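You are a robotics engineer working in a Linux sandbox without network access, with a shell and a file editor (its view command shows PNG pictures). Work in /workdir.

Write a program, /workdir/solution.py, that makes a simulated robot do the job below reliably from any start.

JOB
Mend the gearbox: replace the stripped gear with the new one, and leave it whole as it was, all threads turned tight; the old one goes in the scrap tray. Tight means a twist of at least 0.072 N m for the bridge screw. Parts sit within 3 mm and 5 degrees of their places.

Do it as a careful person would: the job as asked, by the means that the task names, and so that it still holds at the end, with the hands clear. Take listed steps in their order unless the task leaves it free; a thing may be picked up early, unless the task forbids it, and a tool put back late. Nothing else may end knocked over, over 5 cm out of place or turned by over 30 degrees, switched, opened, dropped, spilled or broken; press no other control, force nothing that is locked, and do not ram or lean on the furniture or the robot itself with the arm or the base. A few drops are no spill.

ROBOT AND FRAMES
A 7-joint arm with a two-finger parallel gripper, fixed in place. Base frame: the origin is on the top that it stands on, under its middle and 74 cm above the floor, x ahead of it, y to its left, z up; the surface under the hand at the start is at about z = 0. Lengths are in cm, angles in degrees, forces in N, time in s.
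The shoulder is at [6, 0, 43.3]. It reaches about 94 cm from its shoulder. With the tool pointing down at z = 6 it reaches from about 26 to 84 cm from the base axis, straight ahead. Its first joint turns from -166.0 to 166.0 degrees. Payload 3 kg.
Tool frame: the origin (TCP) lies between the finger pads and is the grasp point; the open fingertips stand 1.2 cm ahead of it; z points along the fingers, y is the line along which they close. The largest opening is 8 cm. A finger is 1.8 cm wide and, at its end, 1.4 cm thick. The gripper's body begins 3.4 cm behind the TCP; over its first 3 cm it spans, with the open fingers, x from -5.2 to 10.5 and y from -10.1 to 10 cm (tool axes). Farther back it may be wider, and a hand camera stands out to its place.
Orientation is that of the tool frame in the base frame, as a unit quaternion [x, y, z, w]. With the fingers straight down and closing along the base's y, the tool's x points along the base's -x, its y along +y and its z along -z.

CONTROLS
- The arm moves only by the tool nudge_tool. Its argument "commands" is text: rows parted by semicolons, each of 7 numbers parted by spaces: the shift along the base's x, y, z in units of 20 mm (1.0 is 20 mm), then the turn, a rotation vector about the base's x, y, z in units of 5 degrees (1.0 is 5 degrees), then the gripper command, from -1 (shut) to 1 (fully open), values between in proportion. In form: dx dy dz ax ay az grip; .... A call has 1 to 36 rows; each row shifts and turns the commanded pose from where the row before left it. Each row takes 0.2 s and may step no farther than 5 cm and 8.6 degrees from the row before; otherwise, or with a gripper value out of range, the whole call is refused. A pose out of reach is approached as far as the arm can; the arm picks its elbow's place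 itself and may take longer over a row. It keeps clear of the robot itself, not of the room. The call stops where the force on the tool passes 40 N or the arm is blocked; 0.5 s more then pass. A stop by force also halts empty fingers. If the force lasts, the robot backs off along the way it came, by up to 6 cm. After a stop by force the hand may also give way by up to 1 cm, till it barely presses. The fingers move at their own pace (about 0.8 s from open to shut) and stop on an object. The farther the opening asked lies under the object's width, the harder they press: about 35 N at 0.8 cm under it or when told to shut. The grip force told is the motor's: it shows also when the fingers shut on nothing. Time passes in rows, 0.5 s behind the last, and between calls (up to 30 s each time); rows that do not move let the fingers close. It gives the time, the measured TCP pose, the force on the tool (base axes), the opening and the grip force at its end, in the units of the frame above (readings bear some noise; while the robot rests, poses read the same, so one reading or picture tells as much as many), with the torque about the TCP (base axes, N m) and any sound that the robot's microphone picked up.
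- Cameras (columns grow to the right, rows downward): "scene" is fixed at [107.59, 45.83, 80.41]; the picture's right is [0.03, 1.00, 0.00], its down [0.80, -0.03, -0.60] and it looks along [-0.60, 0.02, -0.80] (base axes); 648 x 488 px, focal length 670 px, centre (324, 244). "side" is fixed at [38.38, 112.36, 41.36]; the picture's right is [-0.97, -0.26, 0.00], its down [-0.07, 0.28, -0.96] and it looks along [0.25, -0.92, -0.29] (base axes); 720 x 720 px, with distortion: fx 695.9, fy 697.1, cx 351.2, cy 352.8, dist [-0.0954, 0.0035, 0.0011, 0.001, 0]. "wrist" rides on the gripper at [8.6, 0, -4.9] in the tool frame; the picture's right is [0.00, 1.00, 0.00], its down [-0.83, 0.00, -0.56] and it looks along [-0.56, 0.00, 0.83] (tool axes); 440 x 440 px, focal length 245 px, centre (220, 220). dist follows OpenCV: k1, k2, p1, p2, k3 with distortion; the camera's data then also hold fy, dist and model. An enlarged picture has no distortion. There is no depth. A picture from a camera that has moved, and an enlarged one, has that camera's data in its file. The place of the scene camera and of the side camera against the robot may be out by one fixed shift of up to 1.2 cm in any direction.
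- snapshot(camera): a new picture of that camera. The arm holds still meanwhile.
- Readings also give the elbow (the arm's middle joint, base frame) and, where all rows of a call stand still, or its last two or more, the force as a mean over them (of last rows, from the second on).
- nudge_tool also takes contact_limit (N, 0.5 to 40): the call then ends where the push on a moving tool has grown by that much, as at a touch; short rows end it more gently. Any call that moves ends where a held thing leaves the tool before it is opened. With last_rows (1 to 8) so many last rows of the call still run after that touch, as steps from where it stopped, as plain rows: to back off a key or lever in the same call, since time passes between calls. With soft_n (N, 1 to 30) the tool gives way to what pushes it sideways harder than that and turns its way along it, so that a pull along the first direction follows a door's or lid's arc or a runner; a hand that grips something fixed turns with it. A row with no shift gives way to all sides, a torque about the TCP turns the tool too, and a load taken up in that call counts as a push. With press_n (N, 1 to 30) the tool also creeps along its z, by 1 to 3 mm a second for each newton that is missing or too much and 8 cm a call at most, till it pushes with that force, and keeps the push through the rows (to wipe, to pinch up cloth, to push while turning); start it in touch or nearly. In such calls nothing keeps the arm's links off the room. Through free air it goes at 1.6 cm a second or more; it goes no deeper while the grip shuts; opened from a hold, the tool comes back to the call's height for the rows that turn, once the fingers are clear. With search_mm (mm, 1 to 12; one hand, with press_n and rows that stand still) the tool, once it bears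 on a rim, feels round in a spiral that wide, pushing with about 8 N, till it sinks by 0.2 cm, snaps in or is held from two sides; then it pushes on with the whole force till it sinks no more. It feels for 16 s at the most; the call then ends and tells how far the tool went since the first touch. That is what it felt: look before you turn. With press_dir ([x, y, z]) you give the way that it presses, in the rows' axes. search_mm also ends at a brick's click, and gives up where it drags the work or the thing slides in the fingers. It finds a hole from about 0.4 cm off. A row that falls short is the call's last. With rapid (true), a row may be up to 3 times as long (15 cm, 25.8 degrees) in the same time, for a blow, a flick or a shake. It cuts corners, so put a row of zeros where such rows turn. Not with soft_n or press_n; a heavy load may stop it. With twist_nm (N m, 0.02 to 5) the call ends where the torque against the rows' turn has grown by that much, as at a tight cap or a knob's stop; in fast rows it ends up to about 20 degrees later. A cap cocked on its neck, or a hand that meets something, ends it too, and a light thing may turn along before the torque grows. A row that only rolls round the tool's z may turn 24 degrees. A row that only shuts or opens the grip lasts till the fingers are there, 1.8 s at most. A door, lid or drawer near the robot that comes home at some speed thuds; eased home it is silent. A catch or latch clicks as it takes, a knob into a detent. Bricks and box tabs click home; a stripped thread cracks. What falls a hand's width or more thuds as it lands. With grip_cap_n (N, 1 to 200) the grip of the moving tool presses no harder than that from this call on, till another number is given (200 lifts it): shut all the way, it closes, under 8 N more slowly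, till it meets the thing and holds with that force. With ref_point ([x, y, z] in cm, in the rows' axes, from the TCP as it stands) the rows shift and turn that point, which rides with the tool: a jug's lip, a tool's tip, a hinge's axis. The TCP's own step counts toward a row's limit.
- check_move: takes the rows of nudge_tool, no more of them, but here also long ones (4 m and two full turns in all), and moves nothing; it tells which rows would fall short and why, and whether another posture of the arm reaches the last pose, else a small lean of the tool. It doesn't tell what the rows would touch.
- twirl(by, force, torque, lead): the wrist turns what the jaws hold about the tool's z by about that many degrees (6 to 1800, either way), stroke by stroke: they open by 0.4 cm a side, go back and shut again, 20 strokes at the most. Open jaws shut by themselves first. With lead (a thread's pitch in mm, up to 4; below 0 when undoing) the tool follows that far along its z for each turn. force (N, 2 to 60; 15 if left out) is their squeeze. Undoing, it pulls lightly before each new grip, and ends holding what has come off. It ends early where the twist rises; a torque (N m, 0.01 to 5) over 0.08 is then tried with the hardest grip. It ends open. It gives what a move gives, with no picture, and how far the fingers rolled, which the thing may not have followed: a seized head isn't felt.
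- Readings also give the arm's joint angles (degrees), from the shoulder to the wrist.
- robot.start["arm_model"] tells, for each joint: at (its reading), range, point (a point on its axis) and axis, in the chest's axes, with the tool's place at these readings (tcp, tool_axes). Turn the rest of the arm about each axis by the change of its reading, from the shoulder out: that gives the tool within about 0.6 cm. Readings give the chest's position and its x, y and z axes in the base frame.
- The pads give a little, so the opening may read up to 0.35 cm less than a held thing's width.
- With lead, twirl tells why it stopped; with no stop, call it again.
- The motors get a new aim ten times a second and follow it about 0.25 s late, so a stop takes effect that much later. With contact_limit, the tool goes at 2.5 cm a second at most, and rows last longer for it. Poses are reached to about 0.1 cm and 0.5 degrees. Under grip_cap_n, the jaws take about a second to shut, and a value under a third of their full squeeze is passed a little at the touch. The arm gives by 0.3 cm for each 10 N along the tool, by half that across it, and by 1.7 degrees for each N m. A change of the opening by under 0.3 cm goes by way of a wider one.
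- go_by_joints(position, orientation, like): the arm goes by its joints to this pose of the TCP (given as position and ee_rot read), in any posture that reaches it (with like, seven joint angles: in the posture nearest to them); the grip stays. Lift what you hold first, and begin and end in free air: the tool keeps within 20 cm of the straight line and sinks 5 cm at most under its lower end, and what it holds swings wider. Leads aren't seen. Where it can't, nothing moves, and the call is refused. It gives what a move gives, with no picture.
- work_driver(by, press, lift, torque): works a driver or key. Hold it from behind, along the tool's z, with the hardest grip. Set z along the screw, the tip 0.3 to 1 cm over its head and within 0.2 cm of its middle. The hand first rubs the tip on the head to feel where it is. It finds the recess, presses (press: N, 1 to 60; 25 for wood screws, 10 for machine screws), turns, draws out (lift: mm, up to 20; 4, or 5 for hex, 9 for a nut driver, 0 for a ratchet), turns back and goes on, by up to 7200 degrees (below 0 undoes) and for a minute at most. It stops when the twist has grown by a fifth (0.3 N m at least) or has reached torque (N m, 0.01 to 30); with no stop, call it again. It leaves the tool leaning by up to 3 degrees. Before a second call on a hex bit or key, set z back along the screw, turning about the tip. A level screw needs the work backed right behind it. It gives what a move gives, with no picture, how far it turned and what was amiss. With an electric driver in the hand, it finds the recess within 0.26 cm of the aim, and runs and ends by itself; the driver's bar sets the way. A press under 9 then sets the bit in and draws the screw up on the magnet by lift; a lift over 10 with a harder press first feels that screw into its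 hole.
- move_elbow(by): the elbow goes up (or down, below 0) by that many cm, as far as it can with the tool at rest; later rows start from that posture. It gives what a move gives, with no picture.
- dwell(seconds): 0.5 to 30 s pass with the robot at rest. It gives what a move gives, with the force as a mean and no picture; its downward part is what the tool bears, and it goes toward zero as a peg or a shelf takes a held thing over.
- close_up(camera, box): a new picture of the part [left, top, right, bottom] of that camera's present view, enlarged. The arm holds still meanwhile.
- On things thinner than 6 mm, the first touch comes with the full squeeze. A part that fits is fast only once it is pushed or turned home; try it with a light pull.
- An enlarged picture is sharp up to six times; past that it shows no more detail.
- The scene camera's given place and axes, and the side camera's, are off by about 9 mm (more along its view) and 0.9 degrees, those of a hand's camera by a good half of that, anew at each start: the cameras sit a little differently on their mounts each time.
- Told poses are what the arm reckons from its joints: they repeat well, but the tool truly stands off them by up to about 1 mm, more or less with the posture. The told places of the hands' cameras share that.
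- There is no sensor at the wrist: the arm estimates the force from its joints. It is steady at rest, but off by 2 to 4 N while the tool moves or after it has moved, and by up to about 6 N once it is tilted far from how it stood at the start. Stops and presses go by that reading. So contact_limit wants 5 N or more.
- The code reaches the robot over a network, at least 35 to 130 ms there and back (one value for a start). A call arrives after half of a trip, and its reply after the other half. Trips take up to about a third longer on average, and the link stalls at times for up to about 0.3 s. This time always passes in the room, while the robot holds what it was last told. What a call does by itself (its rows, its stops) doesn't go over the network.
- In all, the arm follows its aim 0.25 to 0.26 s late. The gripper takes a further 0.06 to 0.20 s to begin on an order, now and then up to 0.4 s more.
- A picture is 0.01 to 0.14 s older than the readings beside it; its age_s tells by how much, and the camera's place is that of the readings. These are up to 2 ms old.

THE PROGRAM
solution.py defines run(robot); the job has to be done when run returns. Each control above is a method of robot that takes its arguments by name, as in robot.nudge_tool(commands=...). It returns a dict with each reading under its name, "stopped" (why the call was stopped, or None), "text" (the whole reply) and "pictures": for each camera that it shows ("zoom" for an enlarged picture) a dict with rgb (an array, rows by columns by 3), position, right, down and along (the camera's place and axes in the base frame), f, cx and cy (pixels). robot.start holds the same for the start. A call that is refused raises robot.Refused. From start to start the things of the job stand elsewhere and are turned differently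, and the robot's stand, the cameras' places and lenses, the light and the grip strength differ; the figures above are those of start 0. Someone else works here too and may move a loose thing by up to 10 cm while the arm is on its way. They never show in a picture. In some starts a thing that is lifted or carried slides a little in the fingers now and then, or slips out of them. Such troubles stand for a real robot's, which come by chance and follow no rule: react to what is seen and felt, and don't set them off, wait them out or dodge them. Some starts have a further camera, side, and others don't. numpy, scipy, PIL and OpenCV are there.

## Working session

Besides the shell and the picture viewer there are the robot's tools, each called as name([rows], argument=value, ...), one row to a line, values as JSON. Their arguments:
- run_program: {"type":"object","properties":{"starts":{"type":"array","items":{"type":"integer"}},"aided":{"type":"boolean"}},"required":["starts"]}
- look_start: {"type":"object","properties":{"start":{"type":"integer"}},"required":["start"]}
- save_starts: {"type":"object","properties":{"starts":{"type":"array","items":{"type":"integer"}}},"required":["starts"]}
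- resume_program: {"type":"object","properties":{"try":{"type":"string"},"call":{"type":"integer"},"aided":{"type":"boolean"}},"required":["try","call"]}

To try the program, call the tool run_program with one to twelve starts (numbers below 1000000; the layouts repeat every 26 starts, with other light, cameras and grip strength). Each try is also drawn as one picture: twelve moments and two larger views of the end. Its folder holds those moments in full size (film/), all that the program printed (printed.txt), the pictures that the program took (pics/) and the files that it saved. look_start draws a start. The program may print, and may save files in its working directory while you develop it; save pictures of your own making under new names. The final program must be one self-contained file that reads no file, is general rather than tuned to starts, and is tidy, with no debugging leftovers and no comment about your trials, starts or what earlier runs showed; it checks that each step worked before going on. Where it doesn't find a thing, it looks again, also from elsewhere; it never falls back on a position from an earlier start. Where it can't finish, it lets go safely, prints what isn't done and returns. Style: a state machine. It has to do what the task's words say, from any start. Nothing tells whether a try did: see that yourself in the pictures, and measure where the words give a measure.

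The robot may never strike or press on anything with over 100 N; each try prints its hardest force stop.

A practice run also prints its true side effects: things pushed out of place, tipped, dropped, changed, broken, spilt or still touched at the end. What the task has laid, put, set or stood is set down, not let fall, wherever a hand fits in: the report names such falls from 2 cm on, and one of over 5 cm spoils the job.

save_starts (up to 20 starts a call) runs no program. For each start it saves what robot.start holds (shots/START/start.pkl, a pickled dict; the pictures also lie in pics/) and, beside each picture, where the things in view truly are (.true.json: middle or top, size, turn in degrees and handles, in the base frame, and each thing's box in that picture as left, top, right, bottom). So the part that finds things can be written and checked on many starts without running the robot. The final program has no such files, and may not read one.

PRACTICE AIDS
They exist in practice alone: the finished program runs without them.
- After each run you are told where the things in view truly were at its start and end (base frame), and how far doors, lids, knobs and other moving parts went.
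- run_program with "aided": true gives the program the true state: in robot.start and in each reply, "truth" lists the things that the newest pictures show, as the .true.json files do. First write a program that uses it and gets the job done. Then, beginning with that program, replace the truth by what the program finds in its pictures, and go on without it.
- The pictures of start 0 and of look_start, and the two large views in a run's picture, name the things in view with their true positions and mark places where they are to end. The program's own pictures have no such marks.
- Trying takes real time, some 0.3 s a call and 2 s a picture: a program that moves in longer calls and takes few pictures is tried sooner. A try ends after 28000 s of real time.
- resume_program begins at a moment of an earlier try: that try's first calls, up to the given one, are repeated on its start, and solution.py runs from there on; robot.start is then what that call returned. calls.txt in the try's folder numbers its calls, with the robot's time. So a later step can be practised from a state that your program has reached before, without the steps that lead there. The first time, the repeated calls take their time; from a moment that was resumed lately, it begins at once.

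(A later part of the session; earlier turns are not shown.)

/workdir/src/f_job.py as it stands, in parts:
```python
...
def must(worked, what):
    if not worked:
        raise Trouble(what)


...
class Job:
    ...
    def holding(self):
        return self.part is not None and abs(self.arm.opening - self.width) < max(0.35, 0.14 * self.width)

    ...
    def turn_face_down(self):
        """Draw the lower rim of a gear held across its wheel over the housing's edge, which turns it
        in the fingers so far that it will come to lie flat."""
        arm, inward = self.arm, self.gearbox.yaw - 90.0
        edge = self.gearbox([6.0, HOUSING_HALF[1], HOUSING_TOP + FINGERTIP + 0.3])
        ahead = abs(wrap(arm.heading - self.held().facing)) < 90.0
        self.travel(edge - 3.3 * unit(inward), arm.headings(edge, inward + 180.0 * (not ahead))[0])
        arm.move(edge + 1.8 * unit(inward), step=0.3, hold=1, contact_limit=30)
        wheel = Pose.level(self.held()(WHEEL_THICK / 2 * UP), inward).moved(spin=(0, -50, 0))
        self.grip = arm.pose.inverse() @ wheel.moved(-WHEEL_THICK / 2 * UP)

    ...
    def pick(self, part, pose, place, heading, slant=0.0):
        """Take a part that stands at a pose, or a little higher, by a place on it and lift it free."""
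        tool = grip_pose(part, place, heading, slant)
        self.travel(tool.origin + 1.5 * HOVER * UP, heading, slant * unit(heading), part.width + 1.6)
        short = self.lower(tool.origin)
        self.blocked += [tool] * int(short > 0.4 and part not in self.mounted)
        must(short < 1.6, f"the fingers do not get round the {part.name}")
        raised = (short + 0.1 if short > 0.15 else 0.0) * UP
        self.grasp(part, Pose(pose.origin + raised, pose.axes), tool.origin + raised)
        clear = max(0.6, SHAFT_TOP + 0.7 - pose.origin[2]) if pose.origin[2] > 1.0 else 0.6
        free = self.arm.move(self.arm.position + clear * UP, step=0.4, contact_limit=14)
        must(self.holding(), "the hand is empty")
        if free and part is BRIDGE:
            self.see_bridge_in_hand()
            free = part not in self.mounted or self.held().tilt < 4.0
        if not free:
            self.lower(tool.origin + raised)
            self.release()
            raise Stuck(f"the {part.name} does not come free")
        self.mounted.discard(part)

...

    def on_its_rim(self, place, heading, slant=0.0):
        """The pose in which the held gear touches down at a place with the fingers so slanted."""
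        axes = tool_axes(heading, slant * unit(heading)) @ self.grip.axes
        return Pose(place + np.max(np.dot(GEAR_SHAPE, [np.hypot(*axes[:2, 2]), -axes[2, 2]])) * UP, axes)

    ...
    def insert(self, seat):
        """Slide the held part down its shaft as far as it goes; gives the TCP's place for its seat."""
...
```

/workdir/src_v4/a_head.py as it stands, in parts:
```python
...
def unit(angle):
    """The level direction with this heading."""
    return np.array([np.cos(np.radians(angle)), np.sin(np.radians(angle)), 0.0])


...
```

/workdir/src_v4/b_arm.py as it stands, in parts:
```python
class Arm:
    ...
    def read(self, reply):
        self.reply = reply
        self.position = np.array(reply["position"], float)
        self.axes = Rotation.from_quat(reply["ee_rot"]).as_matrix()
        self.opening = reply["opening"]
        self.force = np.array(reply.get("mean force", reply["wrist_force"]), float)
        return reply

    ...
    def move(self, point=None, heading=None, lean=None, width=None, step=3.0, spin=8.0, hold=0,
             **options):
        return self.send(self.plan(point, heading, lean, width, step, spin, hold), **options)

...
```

```bash
cd /workdir; cat src/d_table.py; cat dev/spy.py; cat dev/multi.py
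```

```text
# ---------------------------------------------------------------- the table and the gears

def disc(radius, cell):
    steps = np.arange(-round(radius / cell), round(radius / cell) + 1) * cell
    return steps[:, None] + 1j * steps[None]


def level_points(flat):
    return np.stack([flat.real, flat.imag, 0 * flat.real], -1)


def without_specks(mask, least):
    labels, _ = ndimage.label(mask, np.ones((3, 3)))
    return mask & (np.bincount(labels.ravel())[labels] >= least)


def box_points(xs, ys, z):
    """Points about 1 cm apart over a level rectangle."""
    across = [np.linspace(low, high, int(np.ceil(high - low)) + 1) for low, high in (xs, ys)]
    return np.array([[x, y, z] for x in across[0] for y in across[1]])


HAND = np.concatenate([box_points((-2.6, 2.6), (-10.2, 10.2), -3.4),      # its underside and its sides
                       box_points((-5.4, -2.6), (-3.0, 3.0), -5.0),
                       box_points((2.6, 11.0), (-2.0, 2.0), -5.0),
                       [[x, y, z] for x in (-5.5, 5.5) for y in (-3, 0, 3) for z in range(-21, -6, 2)]])


def finger_ends(width):
    """Points over the ends of the fingers when they are opened so wide."""
    end = box_points((-1.1, 1.1), (width / 2, width / 2 + 1.8), FINGERTIP)
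    return np.concatenate([end, end * (1, -1, 1)])


def grip_pose(part, place, heading, slant=0.0):
    """The tool's pose for a part standing at place, the fingers leaning toward the camera by slant."""
    axes = tool_axes(heading, slant * unit(heading))
    tips = place + (part.tip + FINGER_WIDTH / 2 * np.sin(np.radians(slant))) * UP
    return Pose(tips - FINGERTIP * axes[:, 2], axes)


class TableMap:
    """The table round the gearbox as a view from above shows it, in cells along the gearbox's axes."""

    CELL = 0.25
    X, Y = np.meshgrid(np.arange(-44.0, 44.0, CELL), np.arange(-34.0, 34.0, CELL), indexing="ij")

    def __init__(self, view, gearbox):
        self.view, self.gearbox = view, gearbox
        self.points = gearbox(np.stack([self.X, self.Y, 0 * self.X], -1))
        self.seen = view.shows(view.project(self.points))
        self.table = np.zeros(3)
        cells = self.colours(0.0)[:, self.seen & self.within(26.0, 19.0)]
        self.table = np.median(cells[:, np.abs(cells[1] - np.median(cells[1])) < 0.08], axis=1)
        taken = self.taken()
        self.room = self.distance(taken)
        self.inland = self.distance(self.distance(~taken) > 7.5) - 7.5
        self.open = ((self.inland > 1.0) & ~self.within(*HOUSING_HALF)).astype(float)
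        motor = (np.abs(self.X + SHAFT_SPAN) < MOTOR_RADIUS) & (self.Y > 0.0) & (self.Y < MOTOR_END)
        self.solid = np.max([HOUSING_TOP * (self.within(*HOUSING_HALF) | motor),
                             (BRASS.seat[2] + WHEEL_THICK) * self.within(6.5, WHEEL_RADIUS),
                             SHAFT_TOP * self.within(*BRIDGE_HALF)], axis=0)
        self.heights = np.max([ndimage.grey_dilation(self.solid, 9), LITTER_HEIGHT * (self.room < 1.0),
                               BORDER_SLOPE * (1.0 - self.inland) * (self.Y > -8.0)], axis=0)

    def within(self, half_length, half_width):
        return (np.abs(self.X) <= half_length) & (np.abs(self.Y) <= half_width)

    def distance(self, mask):
        return ndimage.distance_transform_edt(~mask) * self.CELL

    def at(self, layer, points):
        """A layer's values under points of the base frame."""
        local = self.gearbox.local(points)
        return sample(layer, (local[..., 1::-1] - [self.Y[0, 0], self.X[0, 0]]) / self.CELL)

    def colours(self, z):
        """Redness, yellowness and brightness, against the table's, of what lies at height z."""
        pixels = self.view.project(self.points + z * UP)
        return np.array([sample(image, pixels) - table
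                         for image, table in zip(self.view.tints(), self.table)])

    def taken(self):
        """The cells that are not seen to be bare table."""
        red, yellow, bright = self.colours(0.0)
        lines = np.abs(bright - cv2.medianBlur(bright.astype(np.float32), 5)) > 0.1
        odd = (np.abs(red) > 0.06) | (np.abs(yellow) > 0.085) | (np.abs(bright + 0.15) > 0.5) | lines
        return ~without_specks(~without_specks(odd, 6) & self.seen, 800)

    def crowding(self, points):
        """How badly the hand's points come near the things on the table or reach beyond it."""
        low = np.maximum(self.at(self.heights, points) + 0.7 - points[..., 2], 0.0)
        beyond = np.clip(1.5 - self.at(self.inland, points), 0.0, 3.0)
        return low.sum(-1) + 0.1 * beyond.sum(-1)

    def overlap(self, points):
        """How deep points reach into the gearbox."""
        return np.maximum(self.at(self.solid, points) - np.maximum(points[..., 2], 0.0), 0.0).sum(-1)

    def parking(self, part, start, slant=0.0, twist=0.0):
        """The best free place near the gearbox to set a part down, with room for fingers at this
        slant, and their heading there; or None.  The hand that brings the part heads toward start
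        and will stand turned from that heading by twist."""
        if part is BRIDGE:
            outline = box_points((-BRIDGE_HALF[0], BRIDGE_HALF[0]), (-BRIDGE_HALF[1], BRIDGE_HALF[1]), 0)
        else:
            outline = np.array([part.radius * unit(angle) for angle in range(0, 360, 20)])
        span = max(3.5, part.width / 2 + 2.0)
        outline = np.concatenate([outline, box_points((-1, 1), (-span, span), 0)])
        free = self.points[(self.room > 3.5) & (self.inland > 5.0)][::23]
        best = (np.inf, None)
        for heading in bearing(self.gearbox.origin - SHOULDER) + np.arange(105.0, 350.0, 10.0):
            places = free[can_reach(free, heading, slant) & can_reach(free, heading + twist)]
            hands = np.array([grip_pose(part, 2.0 * UP if part is FALLEN else part.rest.origin, *angles)(HAND)
                              for angles in ((heading, slant), (heading + twist, 0.0))])
            room = self.at(self.room, places[:, None] + outline @ turn(heading * UP).T).min(1)
            way = np.maximum(np.linalg.norm(places - self.gearbox.origin, axis=1), 0.4 * abs(heading - start))
            cost = (2 * np.maximum(2.2 - room, 0.0) + self.crowding(places[:, None, None] + hands).max(1)
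                    + 0.3 * np.maximum(9.0 - self.at(self.inland, places), 0.0)
                    + 0.1 * np.maximum(np.linalg.norm(places - SHOULDER, axis=1) - 66.0, 0.0)
                    + 0.1 * way + np.where(room > 0.8, 0.0, np.inf))
            if cost.min(initial=np.inf) < best[0]:
                best = (cost.min(), (places[np.argmin(cost)], heading))
        return best[1]

    def block(self, place):
        """Note that something lies at a place that looked free."""
        self.room = np.minimum(self.room, np.linalg.norm(self.points - at_height(place, 0.0), axis=-1) - 4.0)

    def peaks(self, score, least, apart):
        """The places of a layer's highest peaks, the highest first."""
        found = []
        while score.max() > least and len(found) < 4:
            found.append(self.points[np.unravel_index(np.argmax(score), score.shape)])
            score = score * (np.linalg.norm(self.points - found[-1], axis=-1) > apart)
        return found

    def spot_bridges(self):
        """The ends of the blue bars on the table or on the gearbox."""
        return [ends for ends in spot_bars(self.view, 0.0) if self.at(self.inland, ends).mean() > 2.0]

    def spot_screws(self):
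        """Where small grey things lie on the table, the clearest first."""
        grey = -self.colours(SCREW.rest.origin[2])[1].astype(np.float32)
        radius = np.abs(disc(1.5, self.CELL))
        around = ndimage.percentile_filter(grey, 80, footprint=(radius > 1.1) & (radius < 1.5))
        score = cv2.GaussianBlur(grey, (0, 0), 1.0) - around
        return self.peaks(score * self.open * ~self.within(HOUSING_HALF[0] + 3.0, 1.2), 0.03, 1.5)

    def coloured_like(self, gear):
        colours = self.colours(WHEEL_THICK)
        low, high = np.array(gear.colour).T[..., None, None]
        return (np.all((colours > low) & (colours < high), axis=0) & self.seen).astype(np.float32)

    def spot_gears(self, gear):
        """Where round patches of this gear's colour lie on the table, the best match first."""
        radius = np.abs(disc(4.5, self.CELL))
        face, ring = radius < 2.3, (radius > 3.3) & (radius < 4.5)
        score = cv2.filter2D(self.coloured_like(gear), -1, face / face.sum() - ring / ring.sum())
        return self.peaks(score * self.open, 0.45, 5.0)

    def shows_in_tray(self, gear, tray):
        inside = np.linalg.norm(self.points - tray, axis=-1) < 4.5
        return bool(self.coloured_like(gear)[inside].mean() > 0.1)


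def spot_tray(view, near):
    """The middle of the orange tray's floor, or None if too little of the tray shows."""
    cell = 0.25
    points = at_height(near, TRAY_HEIGHT / 2) + level_points(disc(45.0, cell))
    pixels = view.project(points)
    red, yellow, _ = view.tints()
    orange = (sample(red, pixels) > 0.42) & (sample(yellow, pixels) > 0.3) & view.shows(pixels)
    outline = np.zeros(orange.shape, np.uint8)
    for cells in sorted(blobs(ndimage.binary_opening(orange), 400), key=len)[-1:]:
        cv2.fillConvexPoly(outline, cv2.convexHull(cells.astype(np.int32)), 1)
    room = ndimage.distance_transform_edt(outline) * cell
    if not 4.0 < room.max() < 8.0:
        return None
    return at_height(points[room > room.max() - 0.5].mean(0), TRAY_FLOOR)


def find_teeth(view, image, plane, count, radius, reach):
    """Look for a ring of teeth with these tips, bright in image, within reach of a plane's origin.

    Gives how clearly (0 to 1) the teeth stand out, and the ring's pose with its x through a tooth.
    """
    cell = 0.04
    kernel, flat = disc(radius, cell), disc(radius + reach, cell)
    ring = (np.abs(kernel) > radius - 0.38) & (np.abs(kernel) < radius - 0.08)
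    patch = sample(image, view.project(plane(level_points(flat)))).astype(float)

    def mean(values, weights):
        edge = len(kernel) // 2
        return cv2.filter2D(values, -1, weights * ring / ring.sum())[edge:-edge, edge:-edge]

    wave = np.exp(1j * count * np.angle(kernel))
    match = mean(patch, wave.real) + 1j * mean(patch, wave.imag)
    best = np.unravel_index(np.argmax(np.abs(match)), match.shape)
    peak = np.maximum(np.abs(match) - 0.9 * np.abs(match[best]), 0.0)
    offset = (np.array(ndimage.center_of_mass(peak)) - len(match) // 2) * cell
    spread = np.sqrt(2 * max(mean(patch ** 2, 1.0)[best] - mean(patch, 1.0)[best] ** 2, 1e-2))
    return (2 * np.abs(match[best]) / spread,
            plane.moved(at_height(offset, 0.0), np.degrees(np.angle(match[best])) / count * UP))


class Wheel:
    """The upper face of a wheel near a rough place, as a view shows it: its pose and the clearness
    of its teeth for each way in which it may lean.  The first way is to lie flat."""

    LEANS = [Pose.level((0, 0, WHEEL_THICK + 0.04 * tilt), heading).moved(spin=(0, tilt, 0))
             for tilt in range(0, 49, 12) for heading in np.arange(0.0, 360.0, 360.0 / max(1, 0.75 * tilt))]

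    def __init__(self, view, rough):
        self.view, self.rough, tints = view, rough, view.tints()
        face = view.project([rough + WHEEL_THICK * UP + radius * unit(angle)
                             for radius in (1.7, 2.0) for angle in range(0, 360, 10)])
        unlike = np.linalg.norm([(tint - np.median(sample(tint, face))) / spread
                                 for tint, spread in zip(tints, (0.3, 0.3, 1.0))], axis=0)
        self.clear, self.faces = zip(*[find_teeth(view, -np.tanh(unlike), Pose.level(rough, 0.0) @ lean,
                                                  WHEEL_TEETH, WHEEL_RADIUS, 2.0) for lean in self.LEANS])

    def middle(self, way, z):
        """Where the face's middle is if it lies at height z."""
        return self.view.on_plane(self.view.project(self.faces[way].origin), z)


def locate_gear(far, near, gear):
    """A gear's pose from two sightings of its wheel, or None.  If it lies flat, its x runs through
    a gap of the wheel and, for the new gear, through a tooth of the pinion too."""
    def gap(way, z):
        return np.linalg.norm(far.middle(way, z) - near.middle(way, z))

    clear = np.add(far.clear, near.clear)
    if clear[0] > 0.87 * clear.max() and near.clear[0] > 0.4 and gap(0, WHEEL_THICK) < 0.45:
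        face = near.faces[0]
        gaps = face.yaw + WHEEL_PITCH * (np.arange(WHEEL_TEETH // 2) + 0.5)
        if gear is NEW:
            _, face = find_teeth(near.view, near.view.tints()[2], face.moved((PINION_TOP - WHEEL_THICK) * UP),
                                 PINION_TEETH, PINION_RADIUS, 0.08)
        return Pose.level(at_height(near.faces[0].origin, 0.0),
                          gaps[np.argmin(np.abs(wrap(gaps - face.yaw, PINION_PITCH)))])
    way = np.argmax(clear)
    z = min(np.arange(WHEEL_THICK, 5.0, 0.1), key=lambda z: gap(way, z))
    if clear[way] < 0.4 or gap(way, z) > 0.9:
        return None
    face = Pose(near.middle(way, z), near.faces[way].axes)
    return face.moved(spin=(180, 0, 0)) if face.tilt > 20.0 else face.moved(-WHEEL_THICK * UP)


def locate_screw(view, rough):
    """The pose of a screw that lies, or stands on its head, near a rough place; or None."""
    cell, level = 0.04, SCREW.rest.origin[2]
    flat = disc(2.8, cell)
    points = at_height(rough, level) + level_points(flat)
    yellow = sample(view.tints()[1], view.project(points))
    grey = np.clip((np.median(yellow) - yellow) / 0.15, 0.0, 1.0).astype(np.float32)
    circle = np.array([unit(angle) for angle in range(0, 360, 15)])
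    poses = [Pose.level(at_height(rough, 0.0), yaw) @ SCREW.rest for yaw in range(0, 360, 4)]
    best, least = None, 0.4
    for pose in poses + [Pose(at_height(rough, SCREW.radius), turn((180, 0, 0)))]:
        shape = np.zeros((81, 81), np.uint8)
        for radius, *ends in SCREW_SHAPE:
            rims = view.project(pose(np.concatenate([radius * circle + z * UP for z in ends])))
            cells = (view.on_plane(rims, level) - rough)[:, 1::-1] / cell + len(shape) // 2
            cv2.fillConvexPoly(shape, cv2.convexHull(np.round(cells).astype(np.int32)), 1)
        border = cv2.dilate(shape, np.ones((11, 11), np.uint8)) - shape
        score = cv2.filter2D(grey, -1, shape / shape.sum() - border / border.sum()) * (np.abs(flat) < 1.5)
        if score.max() > least:
            offset = flat.flat[np.argmax(score)]
            best, least = Pose(pose.origin + [offset.real, offset.imag, 0.0], pose.axes), score.max()
    return best



# ======== development only ========
import pickle, sys, traceback
class Spy:
    def __init__(s, r):
        s._r=r; s.start=r.start; s.Refused=r.Refused; s.f=open('log.txt','w',buffering=1); s.n=0; s.job=None; s.T={}; s.t=0; s.pics={}; s.carries={}; s.rng=np.random.default_rng(int(abs(r.start['pictures']['wrist']['rgb'].astype(int).sum())))
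    def __getattr__(s,name):
        fn=getattr(s._r,name)
        def call(**kw):
            s.n+=1
            who='/'.join(f.name for f in traceback.extract_stack()[-8:-1] if f.name not in('run','send','move','call','wrapped','<genexpr>','<module>','_run_code','run_path','_run_module_as_main','_run_module_code'))
            drop=False
            if name=='nudge_tool' and s.job.part and who.endswith('bring/travel'):
                k=s.job.part.name.split()[0]; s.carries[k]=s.carries.get(k,0)+1
                if s.state in INJECT:
                    rows=[[float(x) for x in r.split()] for r in kw['commands'].split(';')]; fr=INJECT.pop(s.state)
                    i=int((s.rng.uniform(*fr) if type(fr) is tuple else fr)*len(rows)); out=rows[:i]
                    for r_ in (rows[i:]+[[0]*7]*2)[:2]: out.append(r_[:6]+[min(1,s.job.part.width/4-1+0.5)])
                    out+=[[0]*6+[-1]]*3; kw['commands']='; '.join(' '.join(map(str,r_)) for r_ in out); drop=True; print('INJECT',k,i,'of',len(rows),'call',s.n)
            try:
                r=fn(**kw)
                if drop: r['stopped']='injected: left the tool'
            except s.Refused as e:
                s.f.write(f'{s.n} {who} REFUSED {e}\n'); print('REFUSED',who,e); raise
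            o=f"{s.n} {who} "
            if 'position' in r:
                s.t=r['time']; P=Pose(r['position'],Rotation.from_quat(r['ee_rot']).as_matrix())
                G=s.job.gearbox if s.job and s.job.gearbox else Pose.level((0,0,0),0)
                o+=f"t{s.t:.0f} p{np.round(G.local(r['position']),2).tolist()} h{attitude(P.axes)[0]:.0f} e{r['elbow'][2]:.0f} j{r['joint angles'][0]-bearing(P.origin-SHOULDER):.0f},{r['joint angles'][1]:.0f} o{r['opening']} F{np.round(r.get('mean force',r['wrist_force'])).astype(int).tolist()}"
                if r['stopped']: o+=' STOP '+r['stopped'][:70]
                if 'out of reach' in r['text']: o+=' REACH'
                if 'search_mm' in kw: o+=' TEXT '+r['text'].split('chest')[-1].replace('\n',' ')[60:400]
                if r.get('sound'): o+=' SOUND '+str(r['sound'])
                seen={}
                for t in r.get('truth',[]):
                    if 'centre' not in t or 'yaw' not in t or 'tilt' not in t: continue
                    k=t['name']
                    if k=='bridge screw': k='screw%d'%(G.local(t['centre'])[0]>0)
                    if k in seen: k+='b'
                    seen[k]=1
                    now=(t['centre'],t['yaw'],t['tilt'])
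                    if s.T.get(k,now)!=now:
                        o+=f" |{k.split()[0]} {np.round(G.local(t['centre']),1).tolist()} y{t['yaw']:.0f} t{t['tilt']}"
                        if s.job.part and s.job.part.name.split()[0]==k.split()[0]: o+=f" in{np.round(P.local(t['centre']),2).tolist()}"
                    s.T[k]=now
            else:
                o+=name; s.pics[s.n]=dict(pic=list(r['pictures'].values())[0],who=who,truth=r.get('truth'),tool=(s.job.arm.position,s.job.arm.axes),mount=s.job.eye.mount,shift=s.job.eye.shift,part=s.job.part and s.job.part.name,grip=s.job.grip and (s.job.grip.origin,s.job.grip.axes),gearbox=s.job.gearbox and (s.job.gearbox.origin,s.job.gearbox.axes))
            s.f.write(o+'\n')
            return r
        return call
def _state(job):
    g=job.gearbox
    return dict(g=g and (g.origin.tolist(),g.axes.tolist()),mount=job.eye.mount.tolist(),shift=job.eye.shift.tolist(),screws=[(s.place.tolist(),s.seated) for s in job.screws],
       mounted=[p.name for p in job.mounted],flags=[(0,bool(s.tight)) for s in job.screws],by={p.name:float(y) for p,y in job.last_yaw.items()},pinion=float(job.pinion))
def run(robot):
    if RESUME:
        st=dict(robot.dwell(seconds=0.5)); st['pictures']=robot.snapshot(camera='wrist')['pictures']; robot.start=st
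    spy=Spy(robot); job=Job(spy); spy.job=job
    def hook(name):
        fn=getattr(Job,name)
        def wrapped(self):
            spy.state=name; spy.f.write(f'== {name} call {spy.n} t {spy.t} STATE {_state(job)}\n'); return fn(self)
        wrapped.__name__=name; setattr(Job,name,wrapped)
    for name in STATES: hook(name)
    spy.job=job
    for name in ('bring','release'):
        def mk(fn,name):
            def w(self,*a,**k):
                if name=='release': self.eye.look(self.arm.position+2*self.arm.axes[:,2],4.0)
                r=fn(self,*a,**k)
                if name=='bring': self.eye.look(self.arm.position+2*self.arm.axes[:,2],4.0)
                return r
            w.__name__='_'; return w
        if INHAND: setattr(Job,name,mk(getattr(Job,name),name))
    if RESUME:
        R=RESUME; job.gearbox=Pose(*R['g']); job.eye.mount=np.array(R['mount']); job.eye.shift=np.array(R['shift'])
        job.mounted={p for p in (BRIDGE,BRASS,OLD,NEW) if p.name in R['mounted']}; job.last_yaw={p:R['by'][p.name] for p in (BRIDGE,BRASS,OLD,NEW) if type(R['by']) is dict and p.name in R['by']}; job.pinion=R['pinion']
        for (p,z),(fr,ti) in zip(R['screws'],R['flags']):
            s=Screw(np.array(p)); s.seated=z; s.tight=ti; job.screws.append(s)
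        first=getattr(Job,R['state']); Job.find_gearbox=lambda self: getattr(self,R['state'])
    try: job.run()
    finally:
        print('t',spy.t,'calls',spy.n); pickle.dump(spy.pics,open('pics.pkl','wb'))
STATES='find_gearbox loosen_screws remove_bridge remove_brass_gear scrap_old_gear fit_new_gear fit_brass_gear fit_bridge tighten_screws finish'.split()
INHAND=False
INJECT={}
RESUME=None
# multi.py STOP_AFTER RUN:STATE:nth ... : dev program that resumes each of these (keyed by the start in the cwd's name)
import sys,os,re
os.system('/workdir/build.sh dev'); T={}
for a in sys.argv[2:]:
    run,state,nth=a.split(':'); l=[l for l in open(f'/workdir/runs/{run}/log.txt') if l.startswith(f'== {state} ')][int(nth)]
    d=eval(re.sub(r'np\.float64\((.*?)\)',r'\1',l.split('STATE ')[1].strip())); d['state']=state; T[run.split('start')[1]]=d; print(run,'call',l.split()[3])
o=f"import os\nRESUME={T}[os.getcwd().split('start')[-1].split('_')[0]]\n"
if sys.argv[1]=='1': o+="for _n in STATES:\n    if _n!=RESUME['state']: setattr(Job,_n,lambda self: None)\n"
open('/workdir/solution.py','a').write(o)
```

```bash
cd /workdir; cat dev/ed.py; python3 - <<'E'
import sys; sys.path.insert(0,'dev')
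s=open('src/f_job.py').read()
a="""        arm.move(edge + 1.8 * unit(inward), step=0.3, hold=1, contact_limit=30)
"""
assert a in s
s=s.replace(a,a+"""        must(self.holding(), "the hand is empty")
""")
a='''    def on_its_rim(self, place, heading, slant=0.0):
        """The pose in which the held gear touches down at a place with the fingers so slanted."""'''
assert a in s
open('src/f_job.py','w').write(s)
E
awk 'length>110{print FILENAME": "FNR": "length}' src/*.py; ./build.sh dev; cat dev/summ.py; cat dev/screws.py; cat dev/show.sh dev/pk.sh
```

```text
def sub(f,pairs):
    f='/workdir/'+f; s=open(f).read()
    for a,b in pairs:
        assert s.count(a)==1,(f,a,s.count(a))
        s=s.replace(a,b)
    open(f,'w').write(s)
def between(f,a,b,new):
    f='/workdir/'+f; s=open(f).read(); i=s.index(a); j=s.index(b,i) if b else len(s); open(f,'w').write(s[:i]+new+s[j:])
src/c_vision.py: 267: 112
src/f_job.py: 173: 112
src/f_job.py: 457: 111
src/f_job.py: 570: 111
src/f_job.py: 607: 113
src/f_job.py: 663: 111
1499 solution.py
import sys,re,glob,numpy as np
for pat in sys.argv[1:]:
  for f in sorted(glob.glob(f'/workdir/runs/{pat}*/log.txt'),key=lambda f:(f.split('/')[-2][:3],int(f.split('/')[-2].split('start')[1]))):
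    out=[];last={};inh={};emin=99
    for l in open(f):
        if l.startswith('=='): continue
        n=l.split()[0]; who=l.split()[1].split('/')
        e=re.search(r' e(\d+)',l)
        if e: emin=min(emin,int(e.group(1)))
        if 'STOP' in l: out.append(f"{n}:{who[-1]} STOP{'40' if '40 N' in l else ''}{'-left' if 'left the tool' in l else ''}{'-blocked' if 'blocked' in l else ''}")
        if 'REACH' in l: out.append(f'{n}:REACH')
        if 'SOUND' in l: out.append(f"{n}:{l.split('SOUND')[1].split('|')[0].strip()[:30]}")
        for m in re.finditer(r'\|(\w+) (\[.*?\]) y(-?\d+) t(\d+)(?: in(\[.*?\]))?',l):
            k=m.group(1);p=np.array(eval(m.group(2)));t=int(m.group(4))
            if m.group(5):
                q=np.array(eval(m.group(5)))
                if k in inh and (np.linalg.norm(q-inh[k][0])>0.22 or abs(t-inh[k][1])>3): out.append(f'{n}:{who[-2]}/{who[-1]} {k} slid{np.round(q-inh[k][0],1).tolist()} t{t} z{p[2]}'); inh[k]=(q,t)
                inh.setdefault(k,(q,t))
            else:
                inh.pop(k,None)
                if not k.startswith('screw') and (k not in last or np.linalg.norm(p-last[k])>0.4 or t>4) and p[2]<4 or k in('leaflet','cross','scrap'): out.append(f'{n}:{k} MOVED{p.tolist()} t{t}')
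                elif k.startswith('screw') and t>25: out.append(f'{n}:{k} t{t} z{p[2]}')
            last[k]=p
    print(f.split('/')[-2],'elbow',emin,'; '.join(out).replace(', ',','))
import sys,re,glob
for pat in sys.argv[1:]:
  for f in sorted(glob.glob(f'/workdir/runs/{pat}*/log.txt')):
    print(f.split('/')[-2]); out={'screw0':[], 'screw1':[]}; on=False
    for l in open(f):
        if l.startswith('== tighten'): on=True
        if not on or l.startswith('=='): continue
        who=l.split()[1].split('/')[-1]
        for m in re.finditer(r'\|(screw\d)b? \[(.*?)\] y(-?\d+) t(\d+)',l):
            out[m.group(1)].append(f"{dict(pinch='p',screw_in='S',tighten='T',press_head='h').get(who,'?')}{m.group(3)}"+(f"@{m.group(2).split()[-1]}" if who=='screw_in' else ''))
    for k,v in out.items(): print('  ',k,' '.join(x for x in v if x[0]!='p'))
#!/bin/sh
# show.sh run from to
awk -v a=$2 -v b=$3 '($1=="==" && $4>=a && $4<=b) || ($1+0>=a && $1+0<=b && $1!="==")' /workdir/runs/$1/log.txt | sed -E 's/STATE.*//; s#^([0-9]+) [a-z_/]*/([a-z_]+/[a-z_]+) #\1 \2 #; s/STOP stopped in row/STOP/; s/, /,/g' | cut -c1-${4:-190}
#!/bin/sh
# pk.sh run n : the picking and placing calls of a run
echo $1; grep -E "pick|grasp|turn_face|lay_in|set_down|bring|topple|put_back|insert" /workdir/runs/$1/log.txt | grep -v -E "settle|look" | sed -E 's#^([0-9]+) [a-z_/]*/([a-z_]+/[a-z_]+) #\1 \2 #; s/STOP stopped in row ([0-9]+): [^|]*/STOP /; s/, /,/g; s/ t[0-9]+ p/ p/; s/ e[0-9]+ j[-0-9,]+//' | cut -c1-${3:-170} | head -${2:-20}
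```

run_program(starts=[224,225,226,227,228,229,230,231,232,233,234,235])

```text
start 224: the program ran to its end; ended at 831 s after 306 calls; force stops 1, the hardest at 40 N; side effects: none; picture: runs/068_start224/film.png
truly, at the start (base frame, cm): steel pinion middle [60.0, 37.6, 5.8], turned 135.0 degrees; new gear middle [67.9, 41.0, 1.6], turned -65.0 degrees; brass gear middle [54.6, 43.0, 6.3], turned 135.0 degrees; bridge plate middle [57.3, 40.3, 7.7], turned 135.0 degrees; bridge screw middle [62.9, 34.7, 7.6], turned 135.0 degrees; bridge screw middle [51.7, 45.9, 7.6], turned 135.0 degrees; stripped gear middle [57.1, 40.1, 5.8], turned 135.0 degrees; scrap top [77.8, 24.2, 0.4], turned 132.0 degrees; label roll middle [63.6, -21.2, 13.5], turned 135.0 degrees; label printer power switch middle [45.9, -32.9, 16.9], turned to 0.0 degrees (shut 0.0, open 90.0); leaflet middle [41.4, 11.8, 13.3], turned 127.0 degrees; label printer print key middle [48.3, -36.4, 16.7], slid to -0.0 (shut 0.0, open 0.2)
truly, at the end (base frame, cm): steel pinion middle [60.0, 37.6, 5.8], turned 135.0 degrees; new gear middle [57.3, 40.3, 5.8], turned -170.0 degrees; brass gear middle [54.6, 43.0, 6.3], turned -140.0 degrees; bridge plate middle [57.3, 40.3, 7.7], turned 135.0 degrees; bridge screw middle [62.9, 34.7, 7.6], turned 121.0 degrees; bridge screw middle [51.7, 45.9, 7.6], turned 108.0 degrees; stripped gear middle [76.6, 23.6, 2.0], turned 88.0 degrees; scrap top [77.8, 24.2, 0.4], turned 132.0 degrees; leaflet middle [41.4, 11.8, 13.3], turned 127.0 degrees; cross screwdriver middle [37.9, 51.7, 1.5], turned -159.0 degrees
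truly, parts that move: label printer power switch turns from 0 (shut) to 90 (open) degrees: 0 at the start, 0 to 0 on the way, 0 at the end; label printer print key slides from 0 (shut) to 2 (open) mm: -0 at the start, -0 to -0 on the way, -0 at the end
The gearbox is mended.
t 830.5 calls 306

start 225: the program ran to its end; ended at 825 s after 311 calls; force stops 0; side effects: none; picture: runs/068_start225/film.png
truly, at the start (base frame, cm): steel pinion middle [56.4, 41.2, 5.8], turned 135.0 degrees; new gear middle [74.4, 38.6, 1.6], turned 174.0 degrees; brass gear middle [51.1, 46.5, 6.3], turned 135.0 degrees; bridge plate middle [53.7, 43.8, 7.7], turned 135.0 degrees; bridge screw middle [59.3, 38.3, 7.6], turned 135.0 degrees; bridge screw middle [48.2, 49.4, 7.6], turned 135.0 degrees; stripped gear middle [53.6, 43.7, 5.8], turned 135.0 degrees; scrap top [72.2, 23.2, 0.4], turned 140.0 degrees; leaflet middle [38.2, 22.8, 13.3], turned 134.0 degrees
truly, at the end (base frame, cm): steel pinion middle [56.4, 41.2, 5.8], turned 135.0 degrees; new gear middle [53.8, 43.8, 5.8], turned 108.0 degrees; brass gear middle [51.0, 46.5, 6.3], turned 134.0 degrees; bridge plate middle [53.7, 43.9, 7.7], turned 135.0 degrees; bridge screw middle [59.3, 38.3, 7.6], turned 97.0 degrees; bridge screw middle [48.2, 49.4, 7.6], turned 102.0 degrees; stripped gear middle [72.6, 23.1, 2.0], turned -17.0 degrees; scrap top [72.2, 23.2, 0.4], turned 140.0 degrees; leaflet middle [38.2, 22.8, 13.3], turned 134.0 degrees
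truly, parts that move: label printer power switch turns from 0 (shut) to 90 (open) degrees: 0 at the start, 0 to 0 on the way, 0 at the end
The gearbox is mended.
t 824.7 calls 311

start 226: the program ran to its end; ended at 814 s after 310 calls; force stops 0; side effects: none; picture: runs/068_start226/film.png
truly, at the start (base frame, cm): steel pinion middle [60.0, 44.7, 5.8], turned 135.0 degrees; new gear middle [68.5, 46.8, 1.6], turned 55.0 degrees; brass gear middle [54.6, 50.1, 6.3], turned 135.0 degrees; bridge plate middle [57.3, 47.4, 7.7], turned 135.0 degrees; bridge screw middle [62.9, 41.8, 7.6], turned 135.0 degrees; bridge screw middle [51.7, 53.0, 7.6], turned 135.0 degrees; stripped gear middle [57.1, 47.2, 5.8], turned 135.0 degrees; scrap top [74.2, 29.8, 0.4], turned 166.0 degrees; leaflet middle [36.2, 26.6, 13.3], turned 117.0 degrees; scrap tray middle [74.2, 29.8, 1.4], turned 166.0 degrees; cross screwdriver middle [45.8, 59.0, 1.5], turned -123.0 degrees
truly, at the end (base frame, cm): steel pinion middle [60.0, 44.7, 5.8], turned 136.0 degrees; new gear middle [57.3, 47.4, 5.8], turned -20.0 degrees; brass gear middle [54.6, 50.1, 6.3], turned 139.0 degrees; bridge plate middle [57.3, 47.4, 7.7], turned 135.0 degrees; bridge screw middle [62.9, 41.8, 7.6], turned 176.0 degrees; bridge screw middle [51.7, 53.0, 7.6], turned 178.0 degrees; stripped gear middle [74.4, 29.3, 2.0], turned 174.0 degrees; scrap top [74.2, 29.8, 0.4], turned 166.0 degrees; leaflet middle [36.2, 26.6, 13.3], turned 117.0 degrees; cross screwdriver middle [45.8, 59.0, 1.5], turned -123.0 degrees; scrap tray middle [74.2, 29.8, 1.4], turned 166.0 degrees
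The gearbox is mended.
t 813.2 calls 310

start 227: the program ran to its end; ended at 803 s after 316 calls; force stops 0; side effects: none; picture: runs/068_start227/film.png
truly, at the start (base frame, cm): steel pinion middle [52.9, 30.5, 5.8], turned 135.0 degrees; new gear middle [73.6, 28.1, 1.6], turned -46.0 degrees; brass gear middle [47.5, 35.9, 6.3], turned 135.0 degrees; bridge plate middle [50.2, 33.2, 7.7], turned 135.0 degrees; bridge screw middle [55.8, 27.6, 7.6], turned 135.0 degrees; bridge screw middle [44.6, 38.8, 7.6], turned 135.0 degrees; stripped gear middle [50.0, 33.1, 5.8], turned 135.0 degrees; scrap top [63.8, 16.0, 0.4], turned 134.0 degrees; leaflet middle [36.0, 9.0, 13.3], turned 149.0 degrees; scrap tray middle [63.8, 16.0, 1.4], turned 134.0 degrees; label roll middle [56.6, -28.3, 13.5], turned 135.0 degrees
truly, at the end (base frame, cm): steel pinion middle [52.9, 30.5, 5.8], turned 140.0 degrees; new gear middle [50.2, 33.2, 5.8], turned -76.0 degrees; brass gear middle [47.5, 35.9, 6.3], turned 136.0 degrees; bridge plate middle [50.2, 33.2, 7.7], turned 135.0 degrees; bridge screw middle [55.8, 27.6, 7.6], turned 83.0 degrees; bridge screw middle [44.6, 38.8, 7.6], turned 166.0 degrees; stripped gear middle [63.8, 15.6, 2.0], turned 105.0 degrees; scrap top [63.8, 16.0, 0.4], turned 134.0 degrees; leaflet middle [36.0, 9.0, 13.3], turned 149.0 degrees; scrap tray middle [63.8, 16.0, 1.4], turned 134.0 degrees; cross screwdriver middle [37.9, 52.3, 1.5], turned -132.0 degrees
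The gearbox is mended.
t 802.6 calls 316

start 228: the program ran to its end; ended at 819 s after 312 calls; force stops 0; side effects: none; picture: runs/068_start228/film.png
truly, at the start (base frame, cm): steel pinion middle [56.4, 27.0, 5.8], turned 135.0 degrees; new gear middle [62.1, 31.9, 1.6], turned -142.0 degrees; brass gear middle [51.1, 32.4, 6.3], turned 135.0 degrees; bridge plate middle [53.7, 29.7, 7.7], turned 135.0 degrees; bridge screw middle [59.3, 24.1, 7.6], turned 135.0 degrees; bridge screw middle [48.2, 35.3, 7.6], turned 135.0 degrees; stripped gear middle [53.6, 29.5, 5.8], turned 135.0 degrees; scrap top [66.8, 12.1, 0.4], turned 120.0 degrees; leaflet middle [39.0, 7.3, 13.3], turned 142.0 degrees; scrap tray middle [66.8, 12.1, 1.4], turned 120.0 degrees; cross screwdriver middle [42.3, 46.1, 1.5], turned -132.0 degrees
truly, at the end (base frame, cm): steel pinion middle [56.4, 27.0, 5.8], turned 135.0 degrees; new gear middle [53.7, 29.7, 5.8], turned -17.0 degrees; brass gear middle [51.1, 32.4, 6.3], turned 38.0 degrees; bridge plate middle [53.7, 29.7, 7.7], turned 135.0 degrees; bridge screw middle [59.3, 24.1, 7.6], turned 102.0 degrees; bridge screw middle [48.2, 35.3, 7.6], turned 105.0 degrees; stripped gear middle [67.0, 11.8, 2.0], turned 136.0 degrees; scrap top [66.8, 12.1, 0.4], turned 120.0 degrees; leaflet middle [39.0, 7.3, 13.3], turned 142.0 degrees; cross screwdriver middle [42.3, 46.1, 1.5], turned -132.0 degrees; scrap tray middle [66.8, 12.1, 1.4], turned 120.0 degrees
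The gearbox is mended.
t 818.4 calls 312

start 229: the program ran to its end; ended at 795 s after 304 calls; force stops 1, the hardest at 40 N; side effects: none; picture: runs/068_start229/film.png
truly, at the start (base frame, cm): steel pinion middle [60.0, 30.5, 5.8], turned 135.0 degrees; new gear middle [78.1, 14.1, 1.6], turned 3.0 degrees; brass gear middle [54.6, 35.9, 6.3], turned 135.0 degrees; bridge plate middle [57.3, 33.2, 7.7], turned 135.0 degrees; bridge screw middle [62.9, 27.6, 7.6], turned 135.0 degrees; bridge screw middle [51.7, 38.8, 7.6], turned 135.0 degrees; stripped gear middle [57.1, 33.1, 5.8], turned 135.0 degrees; scrap top [77.9, 31.5, 0.4], turned 49.0 degrees; label roll middle [63.6, -28.3, 13.5], turned 135.0 degrees; leaflet middle [39.1, 10.4, 13.3], turned 126.0 degrees; label printer power switch middle [45.9, -39.9, 16.9], turned to 0.0 degrees (shut 0.0, open 90.0); label printer print key middle [48.3, -43.5, 16.7], slid to -0.0 (shut 0.0, open 0.2)
truly, at the end (base frame, cm): steel pinion middle [60.0, 30.5, 5.8], turned 138.0 degrees; new gear middle [57.3, 33.2, 5.8], turned 162.0 degrees; brass gear middle [54.6, 35.9, 6.3], turned 135.0 degrees; bridge plate middle [57.3, 33.3, 7.7], turned 135.0 degrees; bridge screw middle [62.9, 27.6, 7.6], turned -179.0 degrees; bridge screw middle [51.7, 38.8, 7.6], turned 118.0 degrees; stripped gear middle [76.8, 30.7, 2.0], turned -161.0 degrees; scrap top [77.8, 31.5, 0.4], turned 49.0 degrees; leaflet middle [39.1, 10.4, 13.3], turned 126.0 degrees; cross screwdriver middle [44.7, 51.3, 1.5], turned -119.0 degrees
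truly, parts that move: label printer power switch turns from 0 (shut) to 90 (open) degrees: 0 at the start, 0 to 0 on the way, 0 at the end; label printer print key slides from 0 (shut) to 2 (open) mm: -0 at the start, -0 to -0 on the way, -0 at the end
The gearbox is mended.
t 794.9 calls 304

start 230: the program ran to its end; ended at 841 s after 331 calls; force stops 0; side effects: none; picture: runs/068_start230/film.png
truly, at the start (base frame, cm): steel pinion middle [67.0, 37.6, 5.8], turned 135.0 degrees; new gear middle [77.8, 38.1, 1.6], turned -162.0 degrees; brass gear middle [61.7, 43.0, 6.3], turned 135.0 degrees; bridge plate middle [64.3, 40.3, 7.7], turned 135.0 degrees; bridge screw middle [69.9, 34.7, 7.6], turned 135.0 degrees; bridge screw middle [58.8, 45.9, 7.6], turned 135.0 degrees; stripped gear middle [64.2, 40.1, 5.8], turned 135.0 degrees; scrap top [78.5, 19.1, 0.4], turned 111.0 degrees; label printer power switch middle [53.0, -32.9, 16.9], turned to 0.0 degrees (shut 0.0, open 90.0); label roll middle [70.7, -21.2, 13.5], turned 135.0 degrees; leaflet middle [43.6, 18.1, 13.3], turned 129.0 degrees; label printer lid middle [46.0, -48.0, 23.8], turned to -0.0 degrees (shut 0.0, open 100.0)
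truly, at the end (base frame, cm): steel pinion middle [67.0, 37.6, 5.8], turned 135.0 degrees; new gear middle [64.4, 40.3, 5.8], turned 107.0 degrees; brass gear middle [61.7, 43.0, 6.3], turned 52.0 degrees; bridge plate middle [64.4, 40.3, 7.7], turned 135.0 degrees; bridge screw middle [69.9, 34.7, 7.6], turned 175.0 degrees; bridge screw middle [58.8, 45.9, 7.6], turned -180.0 degrees; stripped gear middle [77.5, 18.4, 2.0], turned 175.0 degrees; scrap top [78.5, 19.1, 0.4], turned 111.0 degrees; leaflet middle [43.6, 18.1, 13.3], turned 129.0 degrees; cross screwdriver middle [49.6, 54.1, 1.5], turned -148.0 degrees; scrap tray middle [78.5, 19.1, 1.4], turned 111.0 degrees
truly, parts that move: label printer power switch turns from 0 (shut) to 90 (open) degrees: 0 at the start, 0 to 0 on the way, 0 at the end; label printer lid turns from 0 (shut) to 100 (open) degrees: -0 at the start, -0 to -0 on the way, -0 at the end
fit_brass_gear: the fingers have missed the brass gear
The gearbox is mended.
t 840.2 calls 331

start 231: the program ran to its end; ended at 814 s after 310 calls; force stops 0; side effects: none; picture: runs/068_start231/film.png
truly, at the start (base frame, cm): steel pinion middle [60.0, 30.5, 5.8], turned 135.0 degrees; new gear middle [75.8, 31.4, 1.6], turned -172.0 degrees; brass gear middle [54.6, 35.9, 6.3], turned 135.0 degrees; bridge plate middle [57.3, 33.2, 7.7], turned 135.0 degrees; bridge screw middle [62.9, 27.6, 7.6], turned 135.0 degrees; bridge screw middle [51.7, 38.8, 7.6], turned 135.0 degrees; stripped gear middle [57.1, 33.1, 5.8], turned 135.0 degrees; scrap top [74.6, 11.3, 0.4], turned 135.0 degrees; leaflet middle [41.4, 9.4, 13.3], turned 153.0 degrees; scrap tray middle [74.6, 11.3, 1.4], turned 135.0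 degrees; cross screwdriver middle [43.7, 49.5, 1.5], turned -138.0 degrees
truly, at the end (base frame, cm): steel pinion middle [60.0, 30.5, 5.8], turned 137.0 degrees; new gear middle [57.3, 33.2, 5.8], turned 134.0 degrees; brass gear middle [54.6, 35.9, 6.3], turned 134.0 degrees; bridge plate middle [57.3, 33.3, 7.7], turned 135.0 degrees; bridge screw middle [62.9, 27.6, 7.6], turned 164.0 degrees; bridge screw middle [51.7, 38.8, 7.6], turned 178.0 degrees; stripped gear middle [75.0, 11.3, 2.0], turned -41.0 degrees; scrap top [74.6, 11.3, 0.4], turned 135.0 degrees; leaflet middle [41.4, 9.4, 13.3], turned 153.0 degrees; cross screwdriver middle [43.7, 49.5, 1.5], turned -138.0 degrees
The gearbox is mended.
t 813.8 calls 310

start 232: the program ran to its end; ended at 827 s after 318 calls; force stops 0; side effects: none; picture: runs/068_start232/film.png
truly, at the start (base frame, cm): steel pinion middle [60.0, 44.7, 5.8], turned 135.0 degrees; new gear middle [79.9, 35.3, 1.6], turned 33.0 degrees; brass gear middle [54.6, 50.1, 6.3], turned 135.0 degrees; bridge plate middle [57.3, 47.4, 7.7], turned 135.0 degrees; bridge screw middle [62.9, 41.8, 7.6], turned 135.0 degrees; bridge screw middle [51.7, 53.0, 7.6], turned 135.0 degrees; stripped gear middle [57.1, 47.2, 5.8], turned 135.0 degrees; scrap top [67.7, 26.0, 0.4], turned 41.0 degrees; leaflet middle [40.7, 22.4, 13.3], turned 138.0 degrees; scrap tray middle [67.7, 26.0, 1.4], turned 41.0 degrees; label roll middle [63.6, -14.1, 13.5], turned 135.0 degrees
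truly, at the end (base frame, cm): steel pinion middle [60.0, 44.7, 5.8], turned 134.0 degrees; new gear middle [57.3, 47.4, 5.8], turned -15.0 degrees; brass gear middle [54.6, 50.1, 6.3], turned 134.0 degrees; bridge plate middle [57.3, 47.4, 7.7], turned 135.0 degrees; bridge screw middle [62.9, 41.8, 7.6], turned -178.0 degrees; bridge screw middle [51.7, 53.0, 7.6], turned 93.0 degrees; stripped gear middle [68.1, 25.5, 2.0], turned 167.0 degrees; scrap top [67.7, 26.0, 0.4], turned 41.0 degrees; leaflet middle [40.7, 22.4, 13.3], turned 138.0 degrees; scrap tray middle [67.7, 26.0, 1.4], turned 41.0 degrees
The gearbox is mended.
t 827.1 calls 318

start 233: the program ran to its end; ended at 796 s after 302 calls; force stops 0; side effects: none; picture: runs/068_start233/film.png
truly, at the start (base frame, cm): steel pinion middle [60.0, 30.5, 5.8], turned 135.0 degrees; new gear middle [68.9, 32.3, 1.6], turned -97.0 degrees; brass gear middle [54.6, 35.9, 6.3], turned 135.0 degrees; bridge plate middle [57.3, 33.2, 7.7], turned 135.0 degrees; bridge screw middle [62.9, 27.6, 7.6], turned 135.0 degrees; bridge screw middle [51.7, 38.8, 7.6], turned 135.0 degrees; stripped gear middle [57.1, 33.1, 5.8], turned 135.0 degrees; scrap top [73.0, 15.4, 0.4], turned 88.0 degrees; leaflet middle [35.1, 14.2, 13.3], turned 133.0 degrees
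truly, at the end (base frame, cm): steel pinion middle [60.0, 30.5, 5.8], turned 135.0 degrees; new gear middle [57.3, 33.2, 5.8], turned 162.0 degrees; brass gear middle [54.6, 35.9, 6.3], turned 136.0 degrees; bridge plate middle [57.3, 33.2, 7.7], turned 135.0 degrees; bridge screw middle [62.9, 27.6, 7.6], turned 180.0 degrees; bridge screw middle [51.7, 38.8, 7.6], turned 95.0 degrees; stripped gear middle [73.2, 15.0, 2.0], turned 163.0 degrees; scrap top [73.0, 15.4, 0.4], turned 88.0 degrees; leaflet middle [35.1, 14.2, 13.3], turned 133.0 degrees; cross screwdriver middle [43.3, 50.7, 1.5], turned -155.0 degrees; scrap tray middle [73.0, 15.4, 1.4], turned 88.0 degrees
The gearbox is mended.
t 795.6 calls 302

start 234: the program ran to its end; ended at 814 s after 320 calls; force stops 0; side effects: none; picture: runs/068_start234/film.png
truly, at the start (base frame, cm): steel pinion middle [60.0, 44.7, 5.8], turned 135.0 degrees; new gear middle [73.4, 45.5, 1.6], turned 70.0 degrees; brass gear middle [54.6, 50.1, 6.3], turned 135.0 degrees; bridge plate middle [57.3, 47.4, 7.7], turned 135.0 degrees; bridge screw middle [62.9, 41.8, 7.6], turned 135.0 degrees; bridge screw middle [51.7, 53.0, 7.6], turned 135.0 degrees; stripped gear middle [57.1, 47.2, 5.8], turned 135.0 degrees; scrap top [63.3, 29.6, 0.4], turned 76.0 degrees; leaflet middle [36.4, 15.6, 13.3], turned 150.0 degrees; label roll middle [63.6, -14.1, 13.5], turned 135.0 degrees; scrap tray middle [63.3, 29.6, 1.4], turned 76.0 degrees
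truly, at the end (base frame, cm): steel pinion middle [60.0, 44.7, 5.8], turned -167.0 degrees; new gear middle [57.3, 47.4, 5.8], turned -86.0 degrees; brass gear middle [54.6, 50.1, 6.3], turned -40.0 degrees; bridge plate middle [57.3, 47.4, 7.7], turned 135.0 degrees; bridge screw middle [62.9, 41.8, 7.6], turned 141.0 degrees; bridge screw middle [51.7, 53.0, 7.6], turned -178.0 degrees; stripped gear middle [63.4, 29.2, 2.0], turned 137.0 degrees; scrap top [63.3, 29.6, 0.4], turned 76.0 degrees; leaflet middle [36.4, 15.6, 13.3], turned 150.0 degrees; scrap tray middle [63.3, 29.6, 1.4], turned 76.0 degrees; cross screwdriver middle [43.1, 57.0, 1.5], turned -112.0 degrees
The gearbox is mended.
t 814.0 calls 320

start 235: the program ran to its end; ended at 795 s after 306 calls; force stops 0; side effects: none; picture: runs/068_start235/film.png
truly, at the start (base frame, cm): steel pinion middle [63.5, 34.1, 5.8], turned 135.0 degrees; new gear middle [82.6, 23.7, 1.6], turned 38.0 degrees; brass gear middle [58.1, 39.5, 6.3], turned 135.0 degrees; bridge plate middle [60.8, 36.8, 7.7], turned 135.0 degrees; bridge screw middle [66.4, 31.2, 7.6], turned 135.0 degrees; bridge screw middle [55.2, 42.4, 7.6], turned 135.0 degrees; stripped gear middle [60.7, 36.6, 5.8], turned 135.0 degrees; scrap top [62.1, 18.2, 0.4], turned -170.0 degrees; leaflet middle [39.8, 11.5, 13.3], turned 133.0 degrees; scrap tray middle [62.1, 18.2, 1.4], turned -170.0 degrees; cross screwdriver middle [48.9, 56.2, 1.5], turned -122.0 degrees
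truly, at the end (base frame, cm): steel pinion middle [63.5, 34.1, 5.8], turned 135.0 degrees; new gear middle [60.8, 36.8, 5.8], turned -17.0 degrees; brass gear middle [58.1, 39.5, 6.3], turned 135.0 degrees; bridge plate middle [60.8, 36.8, 7.7], turned 135.0 degrees; bridge screw middle [66.4, 31.2, 7.6], turned 172.0 degrees; bridge screw middle [55.2, 42.4, 7.6], turned 179.0 degrees; stripped gear middle [62.1, 17.8, 2.0], turned 168.0 degrees; scrap top [62.1, 18.2, 0.4], turned -170.0 degrees; leaflet middle [39.8, 11.5, 13.3], turned 133.0 degrees; scrap tray middle [62.1, 18.2, 1.4], turned -170.0 degrees; cross screwdriver middle [48.9, 56.2, 1.5], turned -122.0 degrees
The gearbox is mended.
t 794.9 calls 306
```

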